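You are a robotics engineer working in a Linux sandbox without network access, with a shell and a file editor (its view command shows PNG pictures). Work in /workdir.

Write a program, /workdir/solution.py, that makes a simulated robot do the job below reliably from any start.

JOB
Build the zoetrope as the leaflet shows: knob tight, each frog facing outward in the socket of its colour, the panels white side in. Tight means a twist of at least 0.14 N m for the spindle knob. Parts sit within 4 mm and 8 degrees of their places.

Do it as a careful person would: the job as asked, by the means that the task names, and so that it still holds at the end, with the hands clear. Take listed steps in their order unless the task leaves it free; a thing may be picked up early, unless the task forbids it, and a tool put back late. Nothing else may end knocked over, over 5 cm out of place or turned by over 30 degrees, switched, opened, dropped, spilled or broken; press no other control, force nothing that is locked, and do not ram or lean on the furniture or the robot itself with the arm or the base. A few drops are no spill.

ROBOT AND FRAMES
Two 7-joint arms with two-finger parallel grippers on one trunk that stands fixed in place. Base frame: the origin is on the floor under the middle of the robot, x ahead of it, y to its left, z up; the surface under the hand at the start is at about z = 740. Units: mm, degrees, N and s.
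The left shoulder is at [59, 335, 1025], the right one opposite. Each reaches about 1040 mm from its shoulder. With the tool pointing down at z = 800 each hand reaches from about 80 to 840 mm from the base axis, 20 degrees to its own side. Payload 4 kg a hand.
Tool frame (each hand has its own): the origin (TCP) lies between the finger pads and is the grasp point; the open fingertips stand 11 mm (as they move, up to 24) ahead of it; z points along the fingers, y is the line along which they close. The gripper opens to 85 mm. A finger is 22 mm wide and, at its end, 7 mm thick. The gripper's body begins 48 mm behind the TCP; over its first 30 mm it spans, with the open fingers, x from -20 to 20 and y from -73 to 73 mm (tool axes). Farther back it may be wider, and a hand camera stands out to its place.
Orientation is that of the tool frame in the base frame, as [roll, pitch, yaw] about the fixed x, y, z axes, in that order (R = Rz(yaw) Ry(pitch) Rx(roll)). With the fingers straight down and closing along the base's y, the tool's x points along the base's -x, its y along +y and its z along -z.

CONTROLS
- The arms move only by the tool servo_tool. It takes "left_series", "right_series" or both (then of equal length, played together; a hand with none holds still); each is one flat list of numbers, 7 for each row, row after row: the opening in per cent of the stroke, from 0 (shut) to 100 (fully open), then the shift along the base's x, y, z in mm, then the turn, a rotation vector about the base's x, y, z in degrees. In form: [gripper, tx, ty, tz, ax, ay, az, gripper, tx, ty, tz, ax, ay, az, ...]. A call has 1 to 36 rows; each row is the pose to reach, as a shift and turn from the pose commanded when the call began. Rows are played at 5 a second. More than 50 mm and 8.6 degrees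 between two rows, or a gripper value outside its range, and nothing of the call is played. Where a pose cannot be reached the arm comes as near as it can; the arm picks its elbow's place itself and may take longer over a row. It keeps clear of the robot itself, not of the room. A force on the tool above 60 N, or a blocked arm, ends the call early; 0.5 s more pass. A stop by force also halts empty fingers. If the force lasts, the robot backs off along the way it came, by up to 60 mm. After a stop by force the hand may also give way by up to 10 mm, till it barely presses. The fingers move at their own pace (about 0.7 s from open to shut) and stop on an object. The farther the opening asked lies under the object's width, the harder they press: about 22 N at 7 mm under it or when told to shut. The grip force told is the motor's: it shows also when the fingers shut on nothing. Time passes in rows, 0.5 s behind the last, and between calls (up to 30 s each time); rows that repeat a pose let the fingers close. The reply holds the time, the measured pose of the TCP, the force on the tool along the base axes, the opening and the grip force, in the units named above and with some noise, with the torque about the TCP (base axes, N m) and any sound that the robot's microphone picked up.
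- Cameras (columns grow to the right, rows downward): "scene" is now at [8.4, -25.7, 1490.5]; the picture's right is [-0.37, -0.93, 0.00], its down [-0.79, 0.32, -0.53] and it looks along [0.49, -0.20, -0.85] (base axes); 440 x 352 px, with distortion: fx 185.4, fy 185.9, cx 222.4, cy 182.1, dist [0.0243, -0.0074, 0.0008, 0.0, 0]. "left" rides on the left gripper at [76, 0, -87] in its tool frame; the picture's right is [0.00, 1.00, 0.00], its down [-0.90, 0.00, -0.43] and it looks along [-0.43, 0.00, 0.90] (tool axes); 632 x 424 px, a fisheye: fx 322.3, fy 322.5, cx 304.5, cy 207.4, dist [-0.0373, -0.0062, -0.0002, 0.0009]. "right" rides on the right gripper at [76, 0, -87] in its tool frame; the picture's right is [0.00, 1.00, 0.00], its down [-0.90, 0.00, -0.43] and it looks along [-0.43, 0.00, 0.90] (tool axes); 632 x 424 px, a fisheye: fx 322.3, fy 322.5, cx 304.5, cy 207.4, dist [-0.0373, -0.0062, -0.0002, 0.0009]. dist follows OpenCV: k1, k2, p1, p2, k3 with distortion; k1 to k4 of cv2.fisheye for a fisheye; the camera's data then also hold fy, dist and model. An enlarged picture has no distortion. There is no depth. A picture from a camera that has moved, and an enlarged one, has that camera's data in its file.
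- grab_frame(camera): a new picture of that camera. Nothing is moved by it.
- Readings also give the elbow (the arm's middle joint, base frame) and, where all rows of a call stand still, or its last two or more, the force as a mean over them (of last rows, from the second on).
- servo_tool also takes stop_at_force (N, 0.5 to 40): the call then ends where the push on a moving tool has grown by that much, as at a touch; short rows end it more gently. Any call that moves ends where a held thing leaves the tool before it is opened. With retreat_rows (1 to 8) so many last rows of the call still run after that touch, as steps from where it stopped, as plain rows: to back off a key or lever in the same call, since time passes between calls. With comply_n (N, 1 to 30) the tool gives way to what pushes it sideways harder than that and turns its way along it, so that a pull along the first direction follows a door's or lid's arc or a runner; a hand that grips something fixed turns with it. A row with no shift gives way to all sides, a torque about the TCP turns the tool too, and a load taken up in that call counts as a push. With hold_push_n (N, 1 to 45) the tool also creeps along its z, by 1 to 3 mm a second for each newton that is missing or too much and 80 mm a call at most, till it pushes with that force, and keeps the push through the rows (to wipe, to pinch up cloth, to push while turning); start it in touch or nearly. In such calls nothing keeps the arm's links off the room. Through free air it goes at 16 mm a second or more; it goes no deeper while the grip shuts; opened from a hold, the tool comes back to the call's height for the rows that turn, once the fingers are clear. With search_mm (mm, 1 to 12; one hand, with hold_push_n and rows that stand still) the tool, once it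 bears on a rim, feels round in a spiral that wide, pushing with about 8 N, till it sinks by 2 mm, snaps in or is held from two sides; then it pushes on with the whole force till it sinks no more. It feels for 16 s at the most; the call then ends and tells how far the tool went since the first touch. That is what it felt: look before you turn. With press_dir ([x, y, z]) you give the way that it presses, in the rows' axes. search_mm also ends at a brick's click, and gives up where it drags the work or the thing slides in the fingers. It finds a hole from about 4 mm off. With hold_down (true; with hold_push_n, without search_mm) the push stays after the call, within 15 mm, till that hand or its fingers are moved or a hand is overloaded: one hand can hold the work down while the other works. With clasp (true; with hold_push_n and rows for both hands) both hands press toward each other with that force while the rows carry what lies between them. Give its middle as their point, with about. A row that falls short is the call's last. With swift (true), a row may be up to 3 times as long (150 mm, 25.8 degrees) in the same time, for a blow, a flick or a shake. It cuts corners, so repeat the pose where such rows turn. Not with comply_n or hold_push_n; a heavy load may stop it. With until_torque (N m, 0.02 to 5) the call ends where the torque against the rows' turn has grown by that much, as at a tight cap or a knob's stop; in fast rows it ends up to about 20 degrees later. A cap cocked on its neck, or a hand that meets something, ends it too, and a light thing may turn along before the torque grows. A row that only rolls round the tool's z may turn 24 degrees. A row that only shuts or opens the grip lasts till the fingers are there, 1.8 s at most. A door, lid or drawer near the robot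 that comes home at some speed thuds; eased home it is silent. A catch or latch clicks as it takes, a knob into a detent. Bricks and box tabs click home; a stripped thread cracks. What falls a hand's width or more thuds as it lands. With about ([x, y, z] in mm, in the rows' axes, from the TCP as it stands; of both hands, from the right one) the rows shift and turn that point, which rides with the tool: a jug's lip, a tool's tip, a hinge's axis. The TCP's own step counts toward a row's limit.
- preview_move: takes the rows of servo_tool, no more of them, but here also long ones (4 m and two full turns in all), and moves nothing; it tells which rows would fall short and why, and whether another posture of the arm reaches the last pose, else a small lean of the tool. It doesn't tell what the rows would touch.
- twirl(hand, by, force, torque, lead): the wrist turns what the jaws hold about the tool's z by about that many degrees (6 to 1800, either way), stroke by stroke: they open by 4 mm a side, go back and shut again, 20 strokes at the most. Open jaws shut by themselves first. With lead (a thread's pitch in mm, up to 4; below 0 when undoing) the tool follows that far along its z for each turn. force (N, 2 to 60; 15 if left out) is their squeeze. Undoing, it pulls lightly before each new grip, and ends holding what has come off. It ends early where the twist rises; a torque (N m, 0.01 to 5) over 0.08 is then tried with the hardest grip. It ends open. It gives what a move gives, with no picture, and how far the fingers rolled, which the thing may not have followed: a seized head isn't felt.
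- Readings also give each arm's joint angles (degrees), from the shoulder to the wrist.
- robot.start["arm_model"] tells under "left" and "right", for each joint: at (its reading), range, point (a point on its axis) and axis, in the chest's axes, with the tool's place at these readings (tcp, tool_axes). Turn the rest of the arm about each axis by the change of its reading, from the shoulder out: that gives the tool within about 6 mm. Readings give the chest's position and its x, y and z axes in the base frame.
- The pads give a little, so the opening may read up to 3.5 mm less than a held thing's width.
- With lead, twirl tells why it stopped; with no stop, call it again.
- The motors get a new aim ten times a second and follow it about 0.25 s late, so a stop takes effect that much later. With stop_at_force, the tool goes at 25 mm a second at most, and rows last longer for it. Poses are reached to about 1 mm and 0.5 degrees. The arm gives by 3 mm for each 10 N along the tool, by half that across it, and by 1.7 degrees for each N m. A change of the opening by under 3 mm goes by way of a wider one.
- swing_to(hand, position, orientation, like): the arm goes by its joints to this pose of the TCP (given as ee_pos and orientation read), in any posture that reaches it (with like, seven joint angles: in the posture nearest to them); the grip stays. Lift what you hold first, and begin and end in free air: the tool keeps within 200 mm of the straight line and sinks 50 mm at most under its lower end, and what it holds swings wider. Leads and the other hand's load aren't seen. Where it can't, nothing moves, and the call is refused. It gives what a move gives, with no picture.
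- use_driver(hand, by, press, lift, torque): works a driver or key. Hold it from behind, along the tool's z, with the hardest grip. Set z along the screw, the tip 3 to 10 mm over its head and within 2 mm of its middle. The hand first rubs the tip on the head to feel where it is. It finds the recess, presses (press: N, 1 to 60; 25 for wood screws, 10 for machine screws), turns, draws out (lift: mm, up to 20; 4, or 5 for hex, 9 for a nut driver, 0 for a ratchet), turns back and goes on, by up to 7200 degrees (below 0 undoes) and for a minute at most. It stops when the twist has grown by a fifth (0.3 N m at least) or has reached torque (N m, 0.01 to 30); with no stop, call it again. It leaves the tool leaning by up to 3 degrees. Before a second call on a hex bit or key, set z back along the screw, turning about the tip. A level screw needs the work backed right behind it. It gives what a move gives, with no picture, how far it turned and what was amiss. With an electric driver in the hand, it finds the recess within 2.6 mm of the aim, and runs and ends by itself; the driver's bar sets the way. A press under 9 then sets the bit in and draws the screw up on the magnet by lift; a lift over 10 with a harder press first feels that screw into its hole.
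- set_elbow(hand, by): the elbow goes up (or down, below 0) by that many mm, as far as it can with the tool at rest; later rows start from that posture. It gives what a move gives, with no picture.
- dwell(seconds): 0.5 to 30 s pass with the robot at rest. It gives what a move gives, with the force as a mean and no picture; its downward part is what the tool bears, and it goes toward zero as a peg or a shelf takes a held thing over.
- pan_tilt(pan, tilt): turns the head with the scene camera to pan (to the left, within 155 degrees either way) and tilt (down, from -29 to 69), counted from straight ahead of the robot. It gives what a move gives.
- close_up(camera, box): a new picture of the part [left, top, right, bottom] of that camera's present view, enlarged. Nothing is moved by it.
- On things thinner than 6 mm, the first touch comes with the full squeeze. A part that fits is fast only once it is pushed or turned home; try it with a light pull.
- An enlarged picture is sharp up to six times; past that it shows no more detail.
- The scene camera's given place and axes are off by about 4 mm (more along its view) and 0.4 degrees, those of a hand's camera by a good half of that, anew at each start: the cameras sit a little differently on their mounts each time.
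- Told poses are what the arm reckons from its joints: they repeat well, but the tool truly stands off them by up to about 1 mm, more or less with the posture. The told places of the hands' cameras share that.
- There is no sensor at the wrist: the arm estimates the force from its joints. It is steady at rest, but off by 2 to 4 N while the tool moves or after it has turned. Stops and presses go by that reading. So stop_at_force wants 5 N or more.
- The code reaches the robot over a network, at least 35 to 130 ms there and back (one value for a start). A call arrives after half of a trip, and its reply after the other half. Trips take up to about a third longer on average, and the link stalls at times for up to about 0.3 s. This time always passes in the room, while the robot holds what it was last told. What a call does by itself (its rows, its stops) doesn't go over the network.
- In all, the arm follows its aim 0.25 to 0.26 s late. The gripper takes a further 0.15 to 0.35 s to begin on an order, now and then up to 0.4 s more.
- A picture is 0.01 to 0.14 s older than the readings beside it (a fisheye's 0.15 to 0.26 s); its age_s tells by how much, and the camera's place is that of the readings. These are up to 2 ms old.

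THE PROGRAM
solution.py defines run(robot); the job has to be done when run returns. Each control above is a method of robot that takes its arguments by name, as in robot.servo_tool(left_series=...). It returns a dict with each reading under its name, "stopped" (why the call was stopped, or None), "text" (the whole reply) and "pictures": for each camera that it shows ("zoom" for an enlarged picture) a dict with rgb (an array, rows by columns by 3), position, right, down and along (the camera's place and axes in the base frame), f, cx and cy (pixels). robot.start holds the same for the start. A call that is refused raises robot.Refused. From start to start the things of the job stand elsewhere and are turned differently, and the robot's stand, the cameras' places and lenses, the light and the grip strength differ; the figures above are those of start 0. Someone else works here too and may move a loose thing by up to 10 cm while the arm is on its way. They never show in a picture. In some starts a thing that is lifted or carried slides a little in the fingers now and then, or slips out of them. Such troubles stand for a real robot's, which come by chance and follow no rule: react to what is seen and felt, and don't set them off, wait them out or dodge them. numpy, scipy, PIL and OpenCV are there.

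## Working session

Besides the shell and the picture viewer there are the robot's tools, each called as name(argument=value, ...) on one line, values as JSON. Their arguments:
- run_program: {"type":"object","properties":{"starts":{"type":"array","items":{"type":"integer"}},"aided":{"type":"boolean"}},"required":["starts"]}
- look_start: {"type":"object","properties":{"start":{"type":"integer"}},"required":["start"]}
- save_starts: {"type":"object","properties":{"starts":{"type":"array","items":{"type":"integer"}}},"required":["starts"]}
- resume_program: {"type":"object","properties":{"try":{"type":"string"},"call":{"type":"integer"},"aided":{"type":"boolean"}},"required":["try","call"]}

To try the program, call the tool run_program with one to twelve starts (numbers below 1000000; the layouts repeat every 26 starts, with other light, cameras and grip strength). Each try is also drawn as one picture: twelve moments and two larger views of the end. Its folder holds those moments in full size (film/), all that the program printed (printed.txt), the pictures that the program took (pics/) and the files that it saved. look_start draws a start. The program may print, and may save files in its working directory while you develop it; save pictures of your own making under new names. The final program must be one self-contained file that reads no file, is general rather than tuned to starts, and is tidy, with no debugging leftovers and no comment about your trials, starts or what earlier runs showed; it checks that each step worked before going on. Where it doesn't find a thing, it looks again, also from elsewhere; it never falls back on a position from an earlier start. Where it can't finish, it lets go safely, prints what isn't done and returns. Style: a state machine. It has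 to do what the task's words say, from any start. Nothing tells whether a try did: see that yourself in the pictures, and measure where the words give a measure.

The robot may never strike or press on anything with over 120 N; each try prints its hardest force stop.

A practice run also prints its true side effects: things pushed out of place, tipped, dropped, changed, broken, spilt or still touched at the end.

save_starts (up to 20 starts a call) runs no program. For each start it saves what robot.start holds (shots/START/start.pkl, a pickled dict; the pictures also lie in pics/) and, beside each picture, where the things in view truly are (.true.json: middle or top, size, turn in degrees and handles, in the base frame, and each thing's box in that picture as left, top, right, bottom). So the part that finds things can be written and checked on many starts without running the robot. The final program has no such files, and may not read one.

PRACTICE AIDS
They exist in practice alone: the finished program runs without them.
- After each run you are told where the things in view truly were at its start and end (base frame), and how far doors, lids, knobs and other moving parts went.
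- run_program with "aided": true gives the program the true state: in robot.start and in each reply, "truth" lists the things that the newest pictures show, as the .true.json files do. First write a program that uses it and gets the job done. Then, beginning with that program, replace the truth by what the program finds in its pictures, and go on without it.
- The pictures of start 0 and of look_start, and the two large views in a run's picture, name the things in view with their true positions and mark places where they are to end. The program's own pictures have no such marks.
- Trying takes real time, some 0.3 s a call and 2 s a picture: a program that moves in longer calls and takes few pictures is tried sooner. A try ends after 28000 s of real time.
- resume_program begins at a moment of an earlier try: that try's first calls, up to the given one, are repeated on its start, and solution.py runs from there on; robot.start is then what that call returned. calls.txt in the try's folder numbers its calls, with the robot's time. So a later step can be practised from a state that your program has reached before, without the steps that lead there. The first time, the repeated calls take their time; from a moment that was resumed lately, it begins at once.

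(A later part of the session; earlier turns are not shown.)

```bash
cd /workdir && cat src/40_vision.py src/45_scene.py
```

```text
# --------------------------------------------------------------------------
# Finding things in pictures
# --------------------------------------------------------------------------

NOTHING = Fit(None, 0.0)


def best_fit(fits):
    return max(fits, key=lambda fit: fit.merit, default=NOTHING)


def distinct(poses, count, distance, angle):
    """The first so many poses that differ from each other by this distance or this angle."""
    chosen = []
    for pose in poses:
        if all(np.greater(pose.gap(other), (distance, angle)).any() for other in chosen):
            chosen.append(pose)
        if len(chosen) == count:
            break
    return chosen


def mount_error(view, tool, width):
    """The hand camera's offset from its told place, from how it sees the open fingers."""
    view.pose = view.told
    edges = np.concatenate([finger_edges(side, width) for side in (-1, 1)])
    tip, inner = tip_ahead(width), width / 2
    outline = np.array([(11, 6.5, -6), (11, 6.5, -10), (9.7, 4.5, -1.65), (9.7, 2, -1.65), (4, 0, 0), (-2, 0, 0),
                        (-11, 0, -8), (-11, 0, -14), (-11, 0, -20)]) + (0, inner, tip)
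    core = np.array([4.0, inner, tip - 18])
    shifts = block(*[np.arange(-7.5, 7.6, 0.75)] * 3)
    brightness = np.log(view.smooth.sum(2) + 30)
    contrast = 0
    for side in (-1, 1):
        at = view.project(tool(outline * (1, side, 1) + shifts[:, None]))
        inward = 2.5 * unit(view.project(tool(core * (1, side, 1) + shifts[:, None])) - at)
        step = view.sample(at - inward, brightness) - view.sample(at + inward, brightness)
        contrast = contrast + np.minimum(abs(step), 0.4).sum(1)
    starts = distinct((tool @ Pose(p=shift) for shift in shifts[np.argsort(-contrast)]), 12, 2.0, 1.0)
    prior = (0.01, 0.01, 0.01, 0.6, 0.6, 0.6)
    seen, share = best_fit(fit_pose([view], lambda *_: edges, start, (1.2, 0.8, 0.6), prior) for start in starts)
    return Fit(view.told.inv() @ tool @ seen.inv() @ view.told, share)


def find_fixture(view, thing, xs, ys, yaws):
    """Where on the table, within these ranges, a thing that stands flat is."""
    pose = hunt(view, thing.lines, np.arange(*xs, 5.0), np.arange(*ys, 5.0), yaws, TABLE)
    return fit_pose([view], thing.edges, pose, (5, 3, 1.5), LEVEL if len(yaws) > 1 else ROUND)


def wood_like(view, sample, others):
    """The mask of pixels whose tint is nearer to that at the sample points than to those at the others."""
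    tint = cv2.GaussianBlur(view.tints, (0, 0), 2.0)
    known = [np.median(view.sample(view.project(points), tint), 0) for points in [sample, *others]] + [(0, 0)]
    return np.argmin([np.linalg.norm(tint - value, axis=2) for value in known], 0) == 0


SOCKET_TOPS = np.array([socket(rectangle(8.3, 8.3, 11, 2, 2)[:, 0]) for socket in Platter.SOCKETS])


def socket_merit(view, pose):
    """How much of the sockets' tops has the right colour, if the platter has this pose."""
    return np.mean([view.sample(at, coloured(view, colour)) * view.shows(at)
                    for colour, at in zip(COLOURS, view.project(pose(SOCKET_TOPS)))])


def find_platter(view, height, near=None):
    """The rough pose of a platter that stands level at this height, from the ring of coloured sockets."""
    masks = [coloured(view, colour) for colour in COLOURS]
    seeds = [] if near is None else [(np.r_[near[:2], height], np.zeros(3))]
    for mask, top in zip(masks, SOCKET_TOPS):
        seeds += [(blob.place, top.mean(0)) for blob in blobs(view, mask, height + top[0, 2], 60)[:8]]
    if not seeds:
        return NOTHING
    places, anchors = np.array(seeds).transpose(1, 0, 2)
    blur = 1.5 * view.scale(places[0])
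    masks = [cv2.GaussianBlur(mask.astype(np.float32), (0, 0), min(blur, 8.0)) for mask in masks]
    best = NOTHING
    for yaw in np.arange(0, 360, 1.5):
        spin = Pose.upright((0, 0, 0), yaw)
        centres = places - spin(anchors)
        merit = np.mean([view.sample(at, mask) * view.shows(at) for mask, at in zip(
            masks, view.project(centres[None, :, None] + spin(SOCKET_TOPS)[:, None]))], (0, 2))
        if merit.max() > best.merit:
            best = Fit(spin.shifted(centres[merit.argmax()]), merit.max())
    return best


class Sighting:
    """A frog in one view: what speaks, pixel by pixel, for its skin and for its eyes.

    lookalikes are convex bodies of the frog's colour, given in the base frame.
    """

    RADIUS, COARSE = 72.0, 0.6

    def __init__(self, view, frog, point, lookalikes):
        self.frog, self.lookalikes = frog, lookalikes
        self.scale = float(np.clip(view.scale(point), 1.5, 4.0))
        self.view = view = view.around(point, self.RADIUS, self.scale)
        shown = view.shows(view.grid, 0)
        self.telling = view.without(lookalikes).blind == 0
        own = cv2.morphologyEx(coloured(view, *frog.tints) * shown, cv2.MORPH_OPEN, disc(1.2 * self.scale))
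        count, labels, _, centres = cv2.connectedComponentsWithStats(cv2.dilate(own, disc(4 * self.scale)))
        off = np.linalg.norm(centres - view.centre, axis=1) / self.scale
        skin = (own * np.where(self.telling, 1.0, 0.3)).astype(np.float32)
        weights = np.bincount(labels.ravel(), skin.ravel(), count) * np.exp(-np.nan_to_num(off / 35) ** 2)
        self.mask = own * (labels == weights.argmax())
        self.skin = skin * self.mask
        self.area = (self.mask * self.telling).sum() / self.scale ** 2
        self.centre = centroid(self.skin)

        pallor = view.smooth.min(2)
        pale = pallor > 1.25 * cv2.morphologyEx(pallor, cv2.MORPH_OPEN, disc(13 * self.scale)) + 12
        pale &= coloured(view, "plain") > 0
        filled = cv2.morphologyEx(self.mask, cv2.MORPH_CLOSE, disc(3 * self.scale))
        unknown = (pale | (filled > 0) | (coloured(view, *COLOURS) > 0) | (view.smooth.max(2) < 30))
        self.evidence = np.dstack([np.zeros(pale.shape), np.where(self.mask, self.skin, np.where(unknown, -0.2, -1.0)),
                                   np.where(pale, 1.5, np.where(self.mask, -1.0, -0.4))]).astype(np.float32)
        self.evidence[~shown] = 0

    def sketch_merits(self, turns, places):
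        """How well the frog's balls cover the evidence at each of many poses."""
        body, shrink = self.frog.body, self.COARSE / self.scale
        evidence = cv2.resize(self.evidence, None, fx=shrink, fy=shrink, interpolation=cv2.INTER_AREA)
        centres = body[:, :3] @ turns.transpose(0, 2, 1) + places[:, None]
        pixels = np.round(((self.view.project(centres) + 0.5) * shrink - 0.5) * 16).astype(int).tolist()
        radii = np.round((body[:, 3] * self.COARSE - 0.3) * 16).astype(int).tolist()
        orders = np.argsort(-(centres @ self.view.pose.R[:, 2] - 0.5 * body[:, 3]), 1).tolist()
        merits = []
        for at, order in zip(pixels, orders):
            sketch = np.zeros(evidence.shape[:2] + (1,), np.uint8)
            for k in order:
                cv2.circle(sketch, at[k], radii[k], 1 + (k >= len(body) - 2), -1, cv2.LINE_8, 4)
            merits.append(np.take_along_axis(evidence, sketch, 2).sum())
        return np.array(merits) / self.COARSE ** 2 / (self.area + 100)

    def merit(self, pose):
        """How well the frog at this pose covers the evidence; about 1 at best."""
        frog, view = self.frog, self.view
        image = np.zeros(self.mask.shape + (1,), np.uint8)
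        for cloud in frog.skin:
            Outline(cloud, pose, view).fill(image)
        eyes = np.concatenate(frog.eyes)
        for pixel in view.project(pose(eyes[~frog.behind_trunk(eyes, pose.inv()(view.pose.p))])):
            cv2.circle(image, np.round(pixel).astype(int).tolist(), round(0.6 * self.scale), 2, -1)
        to_explain = self.skin[self.telling | (image[..., 0] > 0)].sum() + (image == 2).sum()
        return np.take_along_axis(self.evidence, image, 2).sum() / (to_explain + 1.0)


def refine_frog(sightings, pose, reaches, prior, frame=None):
    """Fits a frog to the outline of its colour, then to the edges in the pictures."""
    frog, lookalikes = sightings[0].frog, sightings[0].lookalikes
    masks, views = zip(*((seen.view.showing(seen.mask), seen.view) for seen in sightings))
    pose, _ = fit_pose(masks, functools.partial(frog.skin_edges, lookalikes=lookalikes), pose, reaches, prior, frame)
    pose, _ = fit_pose(views, functools.partial(frog.edges, lookalikes=lookalikes), pose, (1.5, 0.8), prior, frame)
    return Fit(pose, np.mean([seen.merit(pose) for seen in sightings]))


STANDING_TURNS = np.array([turn(UP * yaw) for yaw in range(0, 360, 10)])
FALLEN_TURNS = np.array([turn(unit(np.cross(UP, axis)) * angle_between(UP, axis)) @ turn(UP * roll)
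                         for axis in globe(130) if axis[2] < 0.85 for roll in range(0, 360, 30)])


def find_frog(sightings, ground=None):
    """The pose of a frog, however it stands or lies. With one sighting only, it is taken to rest on the ground."""
    if min(seen.area for seen in sightings) < 60:
        return NOTHING
    frog = sightings[0].frog
    weights = frog.body[:-2, 3] ** 2
    middle = weights @ frog.body[:-2, :3] / weights.sum()

    def best_of(turns, count, prior):
        if len(sightings) > 1:
            centres = meeting_point([seen.view for seen in sightings], [seen.centre for seen in sightings])
        else:
            heights = ((middle - frog.body[:, :3]) @ turns[:, 2].T + frog.body[:, 3:]).max(0)
            centres = sightings[0].view.on_level(sightings[0].centre, ground + heights)
        places = centres - turns @ middle
        merits = sum(seen.sketch_merits(turns, places) for seen in sightings)
        starts = distinct((Pose(turns[k], places[k]) for k in np.argsort(-merits)), count, np.inf, 38)
        return best_fit(refine_frog(sightings, pose, (6, 4, 2.5), prior) for pose in starts)

    standing = best_of(STANDING_TURNS, 3, STANDING if len(sightings) > 1 else LEVEL)
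    if standing.merit > 0.8:
        return standing
    prior = FREE if len(sightings) > 1 else STIFF
    fallen = best_of(FALLEN_TURNS, 6, prior)
    for angle in (22, 12):
        starts = [fallen.pose.swung(axis * angle, middle) for axis in (EX, -EX, EY, -EY, UP, -UP)]
        fallen = best_fit([fallen] + [refine_frog(sightings, pose, (4, 3, 2), prior) for pose in starts])
    return fallen if fallen.merit > standing.merit + 0.05 else standing


KNOB_TINTS = ("brass", "yellow", "orange")
KNOB_TURNS = [np.eye(3), turn(EX * 180)] + [turn(UP * yaw) @ turn(EX * 90) for yaw in range(0, 360, 30)]


def find_knob(views, knob, point, ground=None):
    """The pose of the knob seen near a point. With one view only, it is taken to rest on the ground."""
    views = [view.around(point, 45, float(np.clip(view.scale(point), 2.0, 4.0))) for view in views]
    rim = arc(15, 0, 40)
    centres = []
    for view in views:
        facing = Pose(view.pose.R, view.pose.p + norm(point - view.pose.p) * view.pose.R[:, 2])
        x, y, z = facing.p
        found = hunt(view, placed(Pose(facing.R), rim), x + np.arange(-25, 25), y + np.arange(-25, 25), [0], z)
        centres.append(view.project(found.p))
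    middle = meeting_point(views, centres) if ground is None else views[0].on_level(centres[0], ground + knob.middle[2])

    def fitted(axes, prior):
        pose, share = fit_pose(views, knob.edges, Pose(axes, middle - axes @ knob.middle), (3, 2, 1), prior)
        inside = pose(knob.middle + 10 * globe(60))
        brass = np.mean([view.sample(view.project(inside), coloured(view, *KNOB_TINTS)) for view in views])
        return Fit(pose, share * min(1.0, 3 * brass))

    standing = fitted(KNOB_TURNS[0], (0, 0, 0.1, 30, 30, 30) if ground is None else ROUND)
    if standing.merit > 0.85:
        return standing
    fallen = best_fit(fitted(axes, (FREE if ground is None else STIFF)[:5] + (30,)) for axes in KNOB_TURNS)
    return fallen if fallen.merit > standing.merit + 0.1 else standing


def face_brightness(views, pose, side):
    """How bright one side of a panel is, in the view that shows it best; None if none shows it."""
    view = max(views, key=lambda view: side * unit(pose.inv()(view.pose.p) - Panel.middle)[0])
    pixels = view.project(pose(block([2 * side], range(-30, 31, 6), range(40, 91, 10))))
    pixels = pixels[view.shows(pixels)]
    if side * unit(pose.inv()(view.pose.p) - Panel.middle)[0] < 0.08 or not len(pixels):
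        return None
    return float(np.median(view.sample(pixels).min(1)) / np.percentile(view.smooth.min(2), 80))


def white_side_first(views, pose):
    """The pose of a panel, turned so that its x looks out of the side that is white."""
    front, back = (face_brightness(views, pose, side) for side in (1, -1))
    if (0.6 if front is None else front) >= (0.6 if back is None else back):
        return pose
    return pose @ Pose.upright((0, 0, 0), 180)


def refine_panel(views, panel, pose, reaches, prior=FREE, frame=None):
    """Fits a panel to the edges in the views. Where it is seen edge on, no other edge may cross it."""
    pose, merit = fit_pose(views, panel.edges, pose, reaches, prior, frame)
    for view in views:
        corners = panel.profile(pose.inv()(view.pose.p))
        if len(corners):
            start, end = view.project(pose(np.maximum(corners[[0, -1]], (-np.inf, -np.inf, panel.sunk(pose)))))
            pixels = np.linspace(start, end, 10 + int(min(norm(end - start), 999)))[4:-4]
            logs = np.log(view.sample(pixels[view.shows(pixels)]) + 25)
            merit -= min(0.3, np.maximum(np.linalg.norm(np.diff(logs, axis=0), axis=1) - 0.1, 0).sum() / 2)
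    return Fit(pose, merit)


def quadrangles(view):
    """The corners of the even patches in a view that have about the size and the shape of a panel."""
    logs = np.log(view.smooth.sum(2) + 45)
    steps = cv2.morphologyEx(logs, cv2.MORPH_GRADIENT, disc(3))
    shown, found = view.shows(view.grid), []
    for even in (steps < 0.3, steps < 0.15, logs < np.percentile(logs[shown], 75) - 0.9):
        for place, area, mask in blobs(view, (even & shown).astype(np.uint8), TABLE + 20, 1500, 0):
            hull = cv2.convexHull(cv2.findNonZero(mask))
            corners = cv2.approxPolyDP(hull, 0.035 * cv2.arcLength(hull, True), True)[:, 0]
            if area < 16000 and len(corners) == 4 and mask.sum() > 0.75 * cv2.contourArea(hull):
                found.append(corners.astype(float))
    return found


def panel_poses(view):
    """The poses at which a panel would look like one of the quadrangles in a view."""
    for corners in quadrangles(view):
        rays = view.rays(corners) @ view.pose.R
        for first in (0, 1):
            _, turns, places, errors = cv2.solvePnPGeneric(
                Panel.CORNERS, np.roll(rays[:, :2] / rays[:, 2:], first, 0), np.eye(3), None, flags=cv2.SOLVEPNP_IPPE)
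            for vector, place, error in zip(turns, places, errors):
                if error * norm(place) < 4:
                    yield view.pose @ Pose(cv2.Rodrigues(vector)[0], place[:, 0])


def find_panel(views, panel, pose):
    """A panel near a rough pose. Unless it stands, its z points down, so that its upper end is the one to take."""
    views = [view.around(pose(panel.middle), 100, min(3.0, view.scale(pose(panel.middle)))) for view in views]
    pose = white_side_first(views, pose)
    if (pose.R[2, 2] > 0) != (abs(pose.R[2, 2]) > 0.9):
        pose = pose.swung(180 * EX, panel.middle)
    return refine_panel(views, panel, pose, (6, 4, 2, 1))


Doubt = namedtuple("Doubt", "prior starts")


def doubt(prior, x=(0,), y=(0,), z=(0,), pitch=(0,)):
    """How a part may be off its expected pose: how firmly it is held there, and the offsets to fit it from."""
    return Doubt(prior, sorted((np.array(start, float) for start in itertools.product(x, y, z, [0], pitch, [0])), key=norm))


# In the axes of a tool that points down.
IN_HAND = doubt((2.5, 1.5, 0.4, 1.0, 0.3, 1.0), z=(0, 5, -5, 10, 15), pitch=range(-9, 10, 3))
AT_REST = doubt((0.1, 0.1, 4.0, 2.0, 2.0, 0.3), x=(0, -2.5, 2.5), y=(0, -2.5, 2.5))
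SEATED = doubt((1.5, 1.5, 0.3, 0.5, 0.5, 0.1), z=(0, -5, -10, -15))
MEASURED = doubt((1.5, 1.5, 1.5, 2.0, 2.0, 0.5))
OFFERED = doubt((0.3, 0.3, 0.3, 0.1, 0.1, 0.1), x=(0, -4, 4), y=(0, -4, 4))


def refit(refine, pose, frame, how):
    """The best that refine makes of a pose from the offsets of a doubt, in this frame; nearer ones are preferred."""
    best = Fit(pose, 0.0)
    for start in how.starts:
        there = frame.nudged(start)
        fit = refine(there @ frame.inv() @ pose, prior=how.prior, frame=there)
        best = fit if fit.merit > best.merit + 0.03 else best
        if best.merit > 0.92:
            break
    return best
# --------------------------------------------------------------------------
# What is known of the table
# --------------------------------------------------------------------------

class Scene:
    """All things on the table, with the poses at which they were last seen."""

    def __init__(self):
        self.foot, self.rack, self.leaflet, self.board = Foot(), Rack(), Leaflet(), Board()
        self.platter, self.knob = Platter(), Knob()
        self.frogs = [Frog(station) for station in range(8)]
        self.panels = [Panel(number) for number in range(8)]
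        self.stages = [[self.platter], [self.knob], self.frogs, self.panels]
        self.parts = sum(self.stages, [])
        self.things = [self.foot, self.rack, self.leaflet, self.board] + self.parts

    def solids(self, *left_out):
        return np.concatenate([solid((100, 1500), (-1500, 1500), (TABLE - 100, TABLE))] + [
            moved(thing.pose, thing.solids) for thing in self.things if thing.pose and thing not in left_out])

    def ground(self, point, *left_out):
        """The height of the table, the board or the platter under a point."""
        heights = [TABLE]
        for thing, top in ((self.rack, BOARD), (self.board, BOARD), (self.platter, Platter.FLOOR)):
            if thing.pose and thing not in left_out:
                inside = distances(thing.solids[:1], thing.pose.inv()([point]) * (1, 1, 0) + UP)[0, 0] < 0
                heights += [thing.pose.p[2] + top] * int(inside)
        return max(heights)

    def on_table(self, point):
        x, y, _ = self.rack.pose.inv()(point)
        return -240 < x < 450 and -1150 < y < 230

    def work_area(self):
        """Spots on the table from the rack to the platter's board."""
        spots = self.rack.pose(block(range(-120, 160, 20), range(-900, -60, 20), [0]))
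        return spots[spots[:, 1] > self.board.pose.p[1] - 60]

    def small_loose_parts(self):
        return [part for part in self.frogs + [self.knob] if not part.fitted]

    # Seats.

    def stations(self, part):
        """The places on the platter at which a part may go."""
        if isinstance(part, Panel):
            return sorted(set(range(8)) - {panel.station for panel in self.panels if panel.fitted})
        return [part.station]

    def seat(self, part, station):
        """The pose of a part when it is home. The round parts keep their turn."""
        if part is self.platter:
            return Pose.upright(self.foot.pose(UP * Foot.COLLAR), part.pose.yaw)
        if part is self.knob:
            return Pose.upright(self.platter.pose(UP * (Platter.HUB + 1)), part.pose.yaw)
        return self.platter.pose @ (Platter.SLOTS if isinstance(part, Panel) else Platter.SOCKETS)[station]

    def is_home(self, part, station):
        seat = self.seat(part, station)
        off = part.place - seat(part.middle)
        return norm(off * (1, 1, 0.85)) < 3.3 and part.pose.gap(seat)[1] < 7

    def near_platter(self, part):
        return self.platter.fitted and norm((part.place - self.platter.place)[:2]) < Platter.RADIUS + 10

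    def on_spindle(self, part):
        return norm((part.pose.p - self.foot.pose.p)[:2]) < 4 and part.pose.tilt < 10

    def place_platter(self, pose):
        """Takes note of the platter's pose on the spindle, and so of the foot's and of all that is built in."""
        self.platter.pose = pose
        self.foot.pose = Pose(p=pose.p - UP * Foot.COLLAR)
        for part in self.parts[1:]:
            if part.fitted:
                part.pose = self.seat(part, part.station)

    # Seeing.

    def spot_fixtures(self, top, front):
        """Finds the leaflet, the foot and the rack in the head camera's views."""
        for view, thing, xs, ys, yaws in ((front, self.leaflet, (480, 900), (-450, 200), np.arange(-20, 21, 2.5)),
                                          (top, self.foot, (230, 750), (-450, 200), [0]),
                                          (top, self.rack, (300, 700), (40, 480), np.arange(-10, 11, 2))):
            pose, merit = find_fixture(view, thing, xs, ys, yaws)
            if merit < 0.25:
                raise Setback(f"the {thing.name} was not found")
            thing.pose = pose
        self.fill_rack()

    def fill_rack(self):
        for panel, slot in zip(self.panels, Rack.SLOTS):
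            panel.pose = panel.rack_pose = self.rack.pose @ slot

    def spot_board(self, view):
        """The platter's board is of the same wood as the rack's."""
        wood = wood_like(view, self.rack.pose(block(range(-140, 141, 10), (-140, -205), [BOARD])),
                         [self.foot.pose(arc(130, 0, 60)[:, 0])])
        view = copy.copy(view)
        view.blind = 1 - cv2.dilate(cv2.morphologyEx(wood.astype(np.uint8), cv2.MORPH_OPEN, disc(15)), disc(15))
        x, y, _ = self.platter.pose.p
        self.board.pose, _ = find_fixture(view, self.board, (x - 160, x + 160), (y - 150, y + 150), range(-10, 11, 2))

    def lookalikes(self, part):
        """The convex bodies, in the base frame, that have the colour of a frog or of the knob."""
        known = [(self.platter, socket(Platter.SOCKET))
                 for socket, colour in zip(Platter.SOCKETS, COLOURS) if colour in part.tints]
        if "brass" in part.tints:
            known += [(self.foot, Foot.COLLAR_CLOUD)] * (not self.platter.fitted)
            for other in (self.knob, self.frogs[COLOURS.index("yellow")]):
                if other is not part and other.merit > other.sure:
                    known += [(other, cloud) for cloud in other.clouds]
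        return [thing.pose(cloud) for thing, cloud in known if thing.pose]

    def sightings(self, views, frog, point):
        return [Sighting(view, frog, point, self.lookalikes(frog)) for view in views]

    def unobstructed(self, views, part, pose):
        """The views, blind where a panel or a part that is built in stands before a part at this pose."""
        others = [other for other in self.parts[1:]
                  if other is not part and other.pose and (other.fitted or isinstance(other, Panel))]
        spots, clear = pose(part.body[::1 + len(part.body) // 20, :3]), []
        for view in views:
            sight = np.concatenate([spots + far * unit(view.pose.p - spots) for far in range(12, 200, 4)])
            clear.append(view.without([other.pose(cloud) for other in others for cloud in other.clouds
                                       if distances(moved(other.pose, other.solids[:2]), sight).min() < 3]))
        return clear

    def patches(self, view, part):
        """Places in a view that have the colour of a frog or the knob and are nothing else that is known."""
        blind = view.without(self.lookalikes(part) + [self.leaflet.pose(Leaflet.CLOUD)]).blind
        return [blob.place for blob in blobs(view, coloured(view, *part.tints) * (1 - blind), TABLE + 28, 60, 4.0)
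                if blob.area < 2500 and self.on_table(blob.place)]

    def stray_panel(self, views, panel):
        """Looks in these views for a panel that is none of the other panels."""
        def is_new(pose):
            place = pose(panel.middle)
            return self.on_table(place) and TABLE - 40 < place[2] < TABLE + 170 and all(
                abs(other.pose.inv()(place) - other.middle) @ (3, 1, 1) > 45
                for other in self.panels if other.pose and other is not panel)

        views = [view.without([self.leaflet.pose(Leaflet.CLOUD)]) for view in views]
        starts = distinct((pose for view in views for pose in panel_poses(view) if is_new(pose)), 30, 3, 5)
        return best_fit(fit for fit in (find_panel(views, panel, pose) for pose in starts) if is_new(fit.pose))

    def spot(self, view, part):
        """Looks for a part anywhere in a view."""
        if part is self.platter:
            rough = find_platter(view, TABLE + BOARD)
            return rough if rough.merit > 0.35 else NOTHING
        if isinstance(part, Panel):
            return self.stray_panel([view], part)
        places = self.patches(view, part)[:4]
        if part is self.knob:
            return best_fit(find_knob([view], part, place, self.ground(place)) for place in places)
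        return best_fit(find_frog(self.sightings([view], part, place), self.ground(place)) for place in places)

    def refresh(self, view, *left_out):
        """Takes note of the loose frogs and the knob that a view shows clearly."""
        for part in self.small_loose_parts():
            if part not in left_out:
                pose, merit = self.spot(view, part)
                if merit > part.sure and view.shows(view.project(pose(part.body[:, :3]))).all():
                    part.pose, part.merit = pose, merit

    def remeasure(self, views, part, pose, axes, how):
        """Measures a part that is near a pose; how tells in what ways it may be off, along and about these axes."""
        views = self.unobstructed(views, part, pose)
        if isinstance(part, Frog):
            refine = functools.partial(refine_frog, self.sightings(views, part, pose(part.middle)), reaches=(5, 3, 2))
        elif isinstance(part, Panel):
            refine = functools.partial(refine_panel, views, part, reaches=(3, 1.5, 0.8))
        else:
            refine = functools.partial(fit_pose, views, part.edges, reaches=(3, 1.5, 0.8))
        return refit(refine, pose, Pose(axes, pose(part.handle)), how)

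    def measure(self, views, part):
        """The pose of a loose part from two views of the place where it was spotted."""
        clear = self.unobstructed(views, part, part.pose)
        if isinstance(part, Frog):
            fit = find_frog(self.sightings(clear, part, part.pose(part.middle * 0.8)))
        elif part is self.knob:
            fit = find_knob(clear, part, part.place)
        elif part is self.platter:
            starts = [find_platter(views[0], TABLE + height).pose for height in (0, BOARD, 22, Foot.COLLAR)]
            fit = best_fit(fit_pose(views, part.edges, start, (5, 3, 1.5, 0.8)) for start in starts if start)
        else:
            fit = self.remeasure(views, part, white_side_first(views, part.pose), np.eye(3), OFFERED)
            if fit.merit < 0.7 or fit.pose.tilt > 5:
                fit = best_fit([fit, self.stray_panel(views, part)])
        return fit._replace(pose=self.grounded(views, part, fit.pose)) if fit.pose else fit

    def grounded(self, views, part, pose):
        """A pose that is about on the ground, shifted along the line of sight until it is just on it."""
        sight = pose(part.middle) - np.mean([view.pose.p for view in views], 0)
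        drop = self.ground(pose(part.middle), part) - part.lowest(pose)
        return pose.shifted(sight * drop / sight[2]) if -4.5 < drop < 6 else pose

    def check_seat(self, views, part, station):
        """Looks whether a part is home at a station, and takes note of it."""
        seat = self.seat(part, station)
        start = white_side_first(views, seat) if isinstance(part, Panel) else seat
        pose, merit = self.remeasure(views, part, start, fingers_down(0), SEATED)
        part.station, part.fitted = station, False
        if merit > 0.75 * part.sure:
            part.pose = pose
            part.fitted = self.is_home(part, station)
        return part.fitted

    def measure_platter(self, views, screens):
        """Finds how the platter now stands on the spindle; screens are convex bodies in front of it."""
        platter = self.platter
        built = [part.pose(cloud) for part in self.parts[1:] if part.fitted for cloud in part.clouds]
        clear = [view.without(screens + built) for view in views]
        (x, y, z), yaw = platter.pose.p, platter.pose.yaw

        def from_start(pose):
            return fit_pose(clear, platter.edges, Pose.upright(pose.p, pose.yaw), (3, 1.5, 0.8), (0, 0, 1, 30, 30, 0))

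        fit = from_start(platter.pose)
        if fit.merit < 0.65:
            near = np.arange(-9, 10, 3.0)
            starts = [hunt(clear[0], platter.lines[::2], x + near, y + near, yaw + np.arange(-22, 23, 1.5), z),
                      find_platter(views[0], z, platter.pose.p).pose]
            fit = best_fit([fit] + [from_start(start) for start in starts if start])
        if fit.merit < 0.8 * platter.sure:
            raise Setback("the platter was not seen on the spindle")
        self.place_platter(max((fit.pose @ station for station in STATIONS), key=lambda pose: (
            np.mean([socket_merit(view, pose) for view in views]) + 0.08 * (abs(wrap(pose.yaw - yaw)) < 22.5))))
```

```bash
cd /workdir && cat src/30_parts.py src/15_colour.py; cat tools/replay.py; cat tools/st.sh tools/tr.sh tools/exp.sh
```

```text
# --------------------------------------------------------------------------
# The things on the table, each in its own frame: origin under its middle, z up
# --------------------------------------------------------------------------

TABLE, BOARD = 740.0, 11.0
STATIONS = [Pose.upright((0, 0, 0), 45 * k) for k in range(8)]

Grasp = namedtuple("Grasp", "tool opening width cost leeway")


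def pinch(point, yaw, pitch, depth, opening, width, cost=0.0, leeway=4.5):
    """A grasp whose fingertips reach past a point by this depth and shut to this width, within the leeway."""
    axes = fingers_down(yaw, pitch)
    return Grasp(Pose(axes, np.add(point, axes[:, 2] * (depth - tip_ahead(width)))), opening, width, cost, leeway)


def flanks(radius, low, high, bearing, count):
    """The two sides of an upright cylinder seen from this bearing."""
    return np.concatenate([segment(level(bearing + side) * radius + UP * low,
                                   level(bearing + side) * radius + UP * high, count) for side in (90, -90)])


class Thing:
    """Something with a pose (None while unknown), edges to fit and solids to keep clear of."""

    name = ""
    pose = None
    lines = solids = None

    def edges(self, pose, view):
        return self.lines


class Board(Thing):
    name = "platter's board"
    lines = rectangle(153, 139, BOARD, 16, 16)
    solids = solid((-153, 153), (-139, 139), (-20, BOARD))


class Rack(Thing):
    """The board with the panels' row of slots along its x and eight small holders beside them."""

    name = "rack"
    SLOTS = [Pose(p=(38 * (k - 3.5), 0, BOARD)) for k in range(8)]
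    HOLDERS = [Pose(p=(x, y, BOARD)) for x in (-111, -37, 37, 111) for y in (-100, -175)]
    lines = np.concatenate([placed(Pose(p=-87.5 * EY), Board.lines)]
                           + [placed(holder, rectangle(8, 8, 12, 2, 2)) for holder in HOLDERS]
                           + [segment(slot((0, y, 55)), slot((0, y, 100)), 3) for slot in SLOTS for y in (-38, 38)])
    solids = np.concatenate([moved(Pose(p=-87.5 * EY), Board.solids)]
                            + [solid((-8, 8), (-8, 8), (0, 12), frame=holder) for holder in HOLDERS]
                            + [solid((-6, 6), (-42, 42), (0, 14), frame=slot) for slot in SLOTS])


class Leaflet(Thing):
    """A tent card; the origin is the middle of its front edge."""

    name = "leaflet"
    FACE = Pose(turn(-60 * EY)) @ Pose(p=151 * EX)
    CLOUD = FACE(block(np.linspace(-155, 155, 9), np.linspace(-215, 215, 13), [0]))
    lines = placed(FACE, rectangle(151, 210.5, 0, 14, 18))
    solids = np.concatenate([solid((-151, 151), (-211, 211), (-40, 0), frame=FACE),
                             solid((140, 305), (-211, 211), (0, 262))])


class Foot(Thing):
    name = "foot"
    RADIUS, COLLAR, SPINDLE = 87.0, 32.0, 82.0
    COLLAR_CLOUD = np.concatenate([arc(26, 20, 16)[:, 0], arc(26, COLLAR, 16)[:, 0]])
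    lines = np.concatenate([arc(RADIUS, 15, 36, 0, 220), arc(RADIUS, 3, 14, 180, 100), arc(22.7, COLLAR, 16)])
    solids = np.concatenate([post(RADIUS, 0, 15), post(65, 0, 22), post(23, 0, COLLAR), post(4, 0, SPINDLE)])

    def edges(self, pose, view):
        bearing = heading(pose.inv()(view.pose.p))
        return np.concatenate([arc(self.RADIUS, 15, 40, bearing + 180, 220), arc(22.7, self.COLLAR, 30, bearing, 240),
                               flanks(3.95, self.COLLAR, 72, bearing, 10), arc(2.0, self.SPINDLE, 10)])


class Part(Thing):
    """A thing that is built in.

    clouds are its convex pieces and body is a set of balls that fills it. All
    of it lies within size of its middle, and it is held at its handle. It goes
    into its seat along its z, by travel from where it enters. A fit with at
    least the merit sure counts as having found it.
    """

    clouds = body = middle = handle = station = None
    size, travel, sure = 0.0, 0.0, 0.0
    merit, setbacks = 0.0, 0
    fitted = False

    @property
    def place(self):
        return self.pose(self.middle)

    def grasps(self):
        """The grasps, in its own frame, with which it can be built in."""
        raise NotImplementedError

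    def spare_grasps(self):
        """Grasps that leave room for the other hand to take it over."""
        return []

    def rough_grasps(self):
        """Grasps from above, however it lies now, that will do for moving it to a free place."""
        points, found = self.pose(self.body[:, :3] + self.body[:, 3:] * globe(40)[:, None]).reshape(-1, 3), []
        for yaw, pitch, depth in itertools.product(range(0, 360, 15), (0, -25, 25), (8, 3)):
            along, across, _ = ((points - self.place) @ fingers_down(yaw)).T
            low, high = np.sort(across[abs(along) < 11])[[0, -1]]
            middle, width = self.place + fingers_down(yaw)[:, 1] * (low + high) / 2, round(high - low)
            if width < STROKE / 2:
                grasp = pinch(middle, yaw, pitch, depth, width + 10, width, (width - depth) / 3, 10)
                found.append(grasp._replace(tool=self.pose.inv() @ grasp.tool))
        return found

    def lowest(self, pose):
        return min(pose(cloud)[:, 2].min() for cloud in self.clouds)


class Platter(Part):
    name = "platter"
    RADIUS, FLOOR, RIM, HUB = 119.0, 6.0, 22.0, 40.0
    SOCKETS = [station @ Pose(p=(66, 0, 6)) for station in STATIONS]
    SLOTS = [station @ Pose.upright((106, 0, 6), 180) for station in STATIONS]
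    SOCKET = block((-12, 12), (-12, 12), (0, 12))
    SOCKET_LINES = np.concatenate([rectangle(10.85, 10.85, 11, 6, 6), rectangle(5.75, 5.75, 11, 3, 3)])
    SLOT_LINES = rectangle(5.3, 41.3, 16, 2, 12)
    HUB_GRASP = pinch(UP * HUB, 0, 0, 10, 42, 31.8)
    middle = handle = UP * 20
    size, travel, sure = 120.0, 50.0, 0.45

    def __init__(self):
        self.lines = np.concatenate([placed(socket, self.SOCKET_LINES) for socket in self.SOCKETS]
                                    + [placed(slot, self.SLOT_LINES) for slot in self.SLOTS])
        self.solids = np.concatenate([post(self.RADIUS, 0, self.FLOOR), post(16, 0, self.HUB)]
                                     + [solid((-11, 11), (-11, 11), (0, 11), frame=socket) for socket in self.SOCKETS]
                                     + [solid((-5.3, 5.3), (-42, 42), (0, 16), frame=slot) for slot in self.SLOTS])
        self.clouds = [np.concatenate([arc(self.RADIUS, z, 40)[:, 0] for z in (0, self.RIM)])]
        centres = np.concatenate([arc(radius, 11, radius // 3)[:, 0] for radius in (108, 80, 50, 25)])
        self.body = np.c_[centres, np.full(len(centres), 11.0)]

    def grasps(self):
        return [pinch(UP * self.HUB, yaw, 0, 28, 58, 31.8) for yaw in np.arange(22.5, 360, 45)]


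class Knob(Part):
    """A knurled nut with a closed cap on top and a neck below."""

    name, tints = "knob", ("brass", "yellow")
    middle = handle = UP * 16.5
    size, travel, sure = 25.0, 9.0, 0.4
    LEAD = 1.25
    PROFILE = ((13.7, 9.5), (13.7, 23.3), (8.2, 26.0))
    clouds = [np.concatenate([arc(radius, z, 60)[:, 0] for radius, z in PROFILE]),
              np.concatenate([arc(7.7, z, 40)[:, 0] for z in (0.5, 10)])]
    solids = np.concatenate([post(13.7, 9.5, 26), post(7.7, 0, 10)])
    body = np.array([(0, 0, 16.5, 14), (0, 0, 7, 7.5)])

    def edges(self, pose, view):
        above = unit(pose.inv()(view.pose.p))[2]
        rings = [(8.2, 26), (12.5, 23.8)] if above > 0.3 else [(7.3, 0), (3.8, 0)] if above < -0.3 else []
        return np.concatenate([silhouette(self.clouds, pose, view, 2.0)] + [arc(*ring, 20) for ring in rings])

    def grasps(self):
        return [pinch(self.middle, yaw, 0, depth, opening, 27.8, (45 - opening + 6 - depth) / 4)
                for yaw in range(0, 360, 20) for depth, opening in ((6, 45), (6, 37), (2, 37))]

    def spare_grasps(self):
        return [pinch(UP * z, yaw, pitch, depth, 29, 15.4) for yaw in range(0, 360, 15)
                for pitch, z, depth in ((180, 0, 7.5), (90, -3.5, 7), (-90, -3.5, 7))]


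class Frog(Part):
    """A frog on a square stem, looking along its x. Each colour shows another moment of the hop."""

    PITCHES = (0, 14, 12, 6, 0, -6, -12, -10)
    STEMS = (27.1, 35.7, 47.9, 58.6, 63.5, 57.2, 46.0, 33.9)
    LEGS = (6.75, 8.1, 10.25, 10.5, 10.2, 10.25, 10.1, 8.0)
    TRUNK = np.array([15.3, 12.35, 9.45])
    size, travel, sure = 50.0, 11.0, 0.7

    def __init__(self, station):
        self.station, self.colour = station, COLOURS[station]
        self.name = f"{self.colour} frog"
        self.tints = ("yellow", "brass") if self.colour == "yellow" else (self.colour,)
        stem, leg = self.STEMS[station], self.LEGS[station]
        self.middle = self.handle = np.array([0.9, 0, stem])
        self.trunk = trunk = Pose(turn(-EY * self.PITCHES[station]), self.middle)
        self.skin = [trunk(lump(0, self.TRUNK, 900, 3.2)), block((-4, 4), (-4, 4), (0, stem))]
        self.eyes = []
        self.solids = [solid((-4, 4), (-4, 4), (0, stem)), solid((-15.3, 15.3), (-12.4, 12.4), (-10, 9.5), 8, trunk)]
        beads = [(x, y, 0, 9.5) for x in (-6, 6) for y in (-3.2, 3.2)]
        for side in (-1, 1):
            self.skin += [trunk(lump((10.5, 9 * side, -7.9), (3.8, 2.85, 4.5), 120)),
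                          trunk(lump((-9, 10.5 * side, -leg), (9, 4.2, leg), 300))]
            self.eyes += [trunk(lump((8, 7 * side, 10.7), 4.7, 200))]
            self.solids += [solid((-17, -1), 10.5 * side + np.array([-4, 4]), (1 - 2 * leg, 0), 4, trunk),
                            moved(trunk @ Pose(p=(8, 7 * side, 0)), post(4.7, 0, 15.2))]
            beads += [(-9 + x, 10.5 * side, z * (leg - 4) - leg, 4.2) for x, z in ((-5, 0), (4, 0), (0, -1), (0, 0))]
            beads += [(10.5, 9 * side, -8.5, 3.6)]
        beads = np.array(beads + [(8, -7, 10.7, 4.7), (8, 7, 10.7, 4.7)])
        self.body = np.r_[balls((0, 0), (0, 0), (0, stem - 5), 4.5), np.c_[trunk(beads[:, :3]), beads[:, 3]]]
        self.clouds, self.solids = self.skin + self.eyes, np.concatenate(self.solids)
        self.bare = min(cloud[:, 2].min() for cloud in self.skin[2:])

    def behind_trunk(self, points, eye):
        sight = points + np.arange(0, 32, 2.0)[:, None, None] * unit(eye - points)
        return np.linalg.norm(self.trunk.inv()(sight) / self.TRUNK, 3.2, -1).min(0) < 1.02

    def skin_edges(self, pose, view, lookalikes=()):
        """The outline of the skin, except in front of things of the same colour."""
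        return silhouette(self.skin, pose, view, 1.6, self.eyes + [pose.inv()(cloud) for cloud in lookalikes])

    def edges(self, pose, view, lookalikes=()):
        rims = silhouette(self.eyes, pose, view, 1.6)
        rims = rims[~self.behind_trunk(rims[:, 0], pose.inv()(view.pose.p))]
        return np.r_[self.skin_edges(pose, view, lookalikes), rims]

    def grasps(self):
        return [pinch(self.middle, yaw, pitch, 10, width + play, width, abs(pitch) / 5 + cost + (17 - play) / 4)
                for yaw, width, cost in ((0, 26.5, 0), (180, 26.5, 0), (90, 33, 7), (270, 33, 7))
                for pitch in (0, -15, 15, -30, 30) for play in (17, 10)]

    def spare_grasps(self):
        highest = max(5.0, self.bare - 15)
        found = []
        for yaw, pitch, depth in itertools.product(range(0, 360, 15), range(-180, 180, 15), (7, 4.5, 2.5, 1)):
            if abs(pitch) >= 60:
                cost = abs(wrap(yaw, 90)) / 10 + abs(abs(pitch) - 90) / 30 + (7 - depth) / 2
                found += [pinch(UP * z, yaw, pitch, depth, 22, 8, cost + (highest - z) / 8)
                          for z in np.arange(highest, -3, -6.0)]
        return found


class Panel(Part):
    """A panel whose white side looks along its x. Its two ends are alike."""

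    HALF, HEIGHT = 38.0, 100.0
    middle, handle = UP * 50, UP * 92
    size, travel, sure = 72.0, 16.0, 0.5
    CORNERS = np.array([(0, -HALF, 0), (0, HALF, 0), (0, HALF, HEIGHT), (0, -HALF, HEIGHT)])
    WHITE = placed(Pose(turn(90 * EY), middle), rectangle(48, 36, 2, 12, 12))
    clouds = [block((-2, 2), (-HALF, HALF), (0, HEIGHT))]
    solids = solid((-2, 2), (-HALF, HALF), (0, HEIGHT))
    body = balls((0, 0), (-HALF, HALF), (0, HEIGHT), 5.0)

    def __init__(self, number):
        self.name = f"panel {number + 1}"
        self.rack_pose = None

    def sunk(self, pose):
        """Up to what height a slot may hide it."""
        return self.travel if pose.tilt < 15 and pose.p[2] < TABLE + Foot.COLLAR + Platter.RIM else -np.inf

    def profile(self, eye):
        """The corners that show, in their order, from a point in its plane; none from any other point."""
        if abs(unit(eye - self.middle)[0]) > 0.1:
            return []
        corners = self.CORNERS[np.argsort(np.cross(unit(self.CORNERS - eye), self.middle - eye)[:, 0])]
        return corners[((eye - corners) * (corners - self.middle) > 0).any(1)]

    def edges(self, pose, view):
        """Seen edge on, its corners count much."""
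        eye = pose.inv()(view.pose.p)
        edges = np.concatenate([silhouette(self.clouds, pose, view, 3.0)]
                               + [segment(corner - EX, corner + EX, 16) for corner in self.profile(eye)]
                               + [self.WHITE] * int(unit(eye - self.middle)[0] > 0.1))
        return edges[edges[:, 0, 2] > self.sunk(pose)]

    def grasps(self):
        return [pinch(self.handle, yaw, pitch, 13, 20, 4, abs(pitch) / 3, 2)
                for yaw in (90, 270) for pitch in (0, -15, 15)]

    def spare_grasps(self):
        across = [pinch(UP * z, yaw, side * 90 + lean, depth, STROKE, 2 * self.HALF,
                        abs(z - 50) / 8 + abs(lean) / 5 + (8 - depth) / 2)
                  for z in (50, 35, 20) for yaw in (0, 180) for side in (-1, 1) for lean in (0, -20, 20, -40, 40)
                  for depth in (8, 4, 0.7)]
        pinches = [pinch((0, self.HALF * np.sin(np.radians(yaw)) * side, z), yaw, pitch, 20, 22, 4, leeway=2)
                   for yaw in (90, 270) for side, z, pitch in ((0, 0, 180), (1, 35, 90), (-1, 35, -90),
                                                               (1, 0, 135), (-1, 0, -135))]
        return across + pinches


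def finger_boxes(opening):
    """The fingers in the tool frame, as spans along x, y and z and the size of balls to fill them."""
    tip, inner = tip_ahead(opening), opening / 2
    return [(xs, sorted(side * np.array(ys)), zs, radius) for side in (-1, 1) for xs, ys, zs, radius in (
        ((-11, 11), (inner, inner + 6.5), (tip - 37.5, tip), 3.25),
        ((-8, 8), (inner + 4, inner + 13.5), (tip - 45, tip - 7), 4.75),
        ((-19, 19), (inner + 2, inner + 32), (-75, tip - 41), 9))]


def jaw_boxes(opening):
    """The fingers and the gripper's body."""
    return finger_boxes(opening) + [
        ((-20, 20), (-46, 46), (-100, -48), 13), ((-20, 20), (-73, 73), (-100, -68), 13),
        ((-55, -30), (-17, 17), (-122, -80), 12), ((-38, 38), (-38, 38), (-175, -97), 25)]


def gripper_boxes(opening):
    """The fingers, the gripper's body, the camera and the wrist."""
    return jaw_boxes(opening) + [((63, 97), (-17, 17), (-117, -83), 12), ((30, 80), (-45, 45), (-175, -128), 20),
                                 ((-48, 48), (-48, 48), (-370, -150), 48)]


@functools.lru_cache(None)
def gripper_body(opening):
    return np.concatenate([balls(*box) for box in gripper_boxes(opening)])


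def gripper_solids(opening):
    return np.concatenate([solid(*box[:3]) for box in gripper_boxes(opening)])


def finger_edges(side, width):
    """The edges of one finger's pad, in the tool frame, as the hand camera sees them."""
    tip, inner = tip_ahead(width), width / 2
    lines = [((11, 6.5, -6), (11, 6.5, -37.4), 10), ((9.7, 0.8, -1.65), (9.7, 5.7, -1.65), 8),
             ((4, 0, 0), (-4, 0, 0), 6), ((-11, 0, -7), (-11, 0, -24), 10),
             ((11, 2.3, -37.45), (11, 5.7, -37.45), 3)]
    return np.concatenate([segment(*((np.add(end, (0, inner, tip)) * (1, side, 1)) for end in (a, b)), count)
                           for a, b, count in lines])
# --------------------------------------------------------------------------
# Colours
# --------------------------------------------------------------------------

COLOURS = ("red", "orange", "yellow", "green", "teal", "blue", "purple", "pink")

TINTS = {
    "red": [(1.05, -0.18), (0.85, -0.15)], "orange": [(0.6, -0.72), (0.68, -1.05)],
    "yellow": [(0.12, -0.8), (0.2, -1.05), (0.25, -1.4)], "green": [(-0.42, -0.53)],
    "teal": [(-0.62, -0.11)], "blue": [(-0.27, 0.3)], "purple": [(0.38, 0.45)], "pink": [(0.62, 0.14), (0.8, 0.17)],
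    "brass": [(0.34, -0.8), (0.42, -1.05)],
    "plain": [(0.0, 0.0), (0.05, -0.2), (0.15, -0.45), (0.3, -0.52), (0.2, -0.1), (0.4, -0.3), (0.52, -0.44)],
}


def _tint_table():
    names = np.array([name for name, samples in TINTS.items() for _ in samples])
    samples = np.concatenate(list(TINTS.values()))
    grid = np.stack(np.meshgrid(*[np.arange(-100, 100) / 50] * 2, indexing="ij"), -1)
    return names[np.linalg.norm(grid[:, :, None] - samples, axis=-1).argmin(-1)]


TINT_NAMES = _tint_table()


def coloured(view, *names):
    """The mask of the pixels that have one of these colours."""
    cell = np.clip(np.round(view.tints * 50) + 100, 0, 199).astype(int)
    return np.isin(TINT_NAMES, names).astype(np.uint8)[cell[..., 0], cell[..., 1]]


def disc(diameter):
    return cv2.getStructuringElement(cv2.MORPH_ELLIPSE, (2 * int(diameter / 2) + 1,) * 2)


def centroid(mask):
    moments = cv2.moments(mask)
    return np.array([moments["m10"], moments["m01"]]) / max(moments["m00"], 1e-6)


Blob = namedtuple("Blob", "place area mask")


def blobs(view, mask, z, least, gap=2.5):
    """The patches of a mask, largest first, with place and area as if they lay at height z."""
    below = view.on_level(view.size / 2, z)
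    scale = view.scale(below)
    mask = cv2.morphologyEx(mask, cv2.MORPH_OPEN, disc(max(2.0, 1.2 * scale)))
    count, labels, stats, centres = cv2.connectedComponentsWithStats(
        cv2.morphologyEx(mask, cv2.MORPH_CLOSE, disc(gap * scale)))
    found = []
    for k in np.nonzero(stats[1:, cv2.CC_STAT_AREA] > 12)[0] + 1:
        corners = view.on_level(centres[k] + [(0, 0), (1, 0), (0, 1)], z)
        area = stats[k, cv2.CC_STAT_AREA] * (norm(corners[0] - view.pose.p) ** 2
                                             * norm(np.cross(*np.diff(unit(corners - view.pose.p), axis=0))))
        if area >= least and view.rays(centres[k])[2] < -0.3:
            found.append(Blob(corners[0], area, (labels == k) * mask))
    return sorted(found, key=lambda blob: -blob.area)
"""replay.py RUN START SNAP : reruns one state offline on the recorded replies"""
from lib import *
import lib
exec(compile(open('/workdir/tools/debug.py').read(),'debug','exec'),lib.__dict__)
from lib import *
from lib import _restore,_snap,_pp,_Builder
class End(Exception): pass
class Rep:
    class Refused(Exception): pass
    def __init__(s,run,start):
        s.dir='/workdir/runs/%03d_start%d'%(run,start);D=pickle.load(open(s.dir+'/rec.pkl','rb'));s.rec,s.snaps,s.events=D['rec'],D['snaps'],D['events'];s.n=0;s.start=s.full(0);s.t=0;s.t0=0;s.views=[]
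    def full(s,n):
        r=dict(s.rec[n][2]);r['pictures']={c:{**p,'rgb':np.array(Image.open('%s/pics/%03d_%s.png'%(s.dir,s.picno(n),c)).convert('RGB'))} for c,p in r['pictures'].items() if n==0 or s.rec[n][0] in('close_up','grab_frame')};return r
    def picno(s,n):
        if n==0: return 0
        if not hasattr(s,'map'):
            s.map={}
            for c in('zoom','left','right','scene'):
                fs=sorted(int(os.path.basename(f).split('_')[0]) for f in glob.glob(s.dir+'/pics/*_%s.png'%c));fs=[f for f in fs if f]
                s.map.update(zip([i for i,x in enumerate(s.rec) if i and isinstance(x[2],dict) and c in x[2]['pictures']],fs))
        return s.map[n]
    def __getattr__(s,name):
        if name.startswith('_') or name=='map': raise AttributeError
        def g(**k):
            if name=='swing_to' and s.rec[s.n+1][0]!=name: return {}
            if name=='preview_move' and (s.n+1>=len(s.rec) or s.rec[s.n+1][0]!=name): return dict(text='ok')
            while s.n+1<len(s.rec) and s.rec[s.n+1][0]!=name and s.rec[s.n+1][0]=='preview_move': s.n+=1
            if s.n+1>=len(s.rec) or s.rec[s.n+1][0]!=name: raise End(name)
            s.n+=1
            if isinstance(s.rec[s.n][2],str): raise s.Refused(s.rec[s.n][2])
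            return s.full(s.n)
        return g
    def at(s,k):
        s.n=0;b=Builder(s);name,n,sn=s.snaps[k];_restore(b,sn);s.n=n
        for x in s.rec[1:n+1]:
            if x[0] not in('close_up','grab_frame','preview_move') and isinstance(x[2],dict): b.rig.reading.update(x[2])
        h=[i for i in range(1,n+1) if s.rec[i][0]=='grab_frame' and s.rec[i][1]['camera']=='scene']
        if h: b.rig.head.lens=View(s.full(h[-1])['pictures']['scene'])
        s.views=[]
        for c in [b.rig.head]+[a.camera for a in b.arms]:
            def z(p,c=c): v=Camera.zoom(c,p);s.views.append(v);return v
            c.zoom=z
        return b,State[name]
    def step(s,k):
        b,st=s.at(k)
        try: r=b.step(st)
        except End as e: r='end at '+str(e)
        return b,r
def overlay(v,things,r=.8):
    im=v.rgb.copy()
    if v.blind is not None: im[cv2.morphologyEx(v.blind,cv2.MORPH_GRADIENT,np.ones((2,2),np.uint8))>0]=(255,0,255)
    for t in things:
        if t.pose:
            e=t.pose(t.edges(t.pose,v)[:,0]);draw(v,e[v.shows(v.project(e))],im,r=r)
    return im
from builtins import print
if __name__=='__main__':
    R=Rep(int(sys.argv[1]),int(sys.argv[2]));ims=[];lb=[]
    for k in sys.argv[3:]:
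        b,r=R.step(int(k));print(k,R.snaps[int(k)][0],'->',r,_pp(b.part.pose) if b.part else '')
        for v in R.views[-6:]: ims.append(overlay(v,[b.part,b.scene.platter] if b.part else b.scene.things));lb.append(k+' '+R.snaps[int(k)][0])
    if ims: sheet('a',ims,3,.8,lb)
#!/bin/bash
# st.sh RUN START [FROM TO]: states, setbacks and fits only
W=${W:-125} /workdir/tools/tr.sh $1 $2 ${3:-0} ${4:-9999} | grep -v '^  #' | grep -v 'CHOOSE\|RECOVER\| PLAN ' | sed -E 's/ w[0-9]+ / /; s/ frog//; s/ +/ /g'
#!/bin/bash
# tr.sh RUN START FROM TO : trace between two states
f=$(printf "/workdir/runs/%03d_start%d/trace.txt" $((10#$1)) $2)
awk -v a=$3 -v b=${4:-$3} '/^== /{k=$2} k>=a && k<=b' $f | cut -c1-${W:-230}
#!/bin/bash
# builds solution.py from src + tracing + the experiment on stdin
cd /workdir; (for f in src/*.py; do cat $f; echo; echo; done; cat tools/debug.py; cat) > solution.py; python3 -m py_compile solution.py
```

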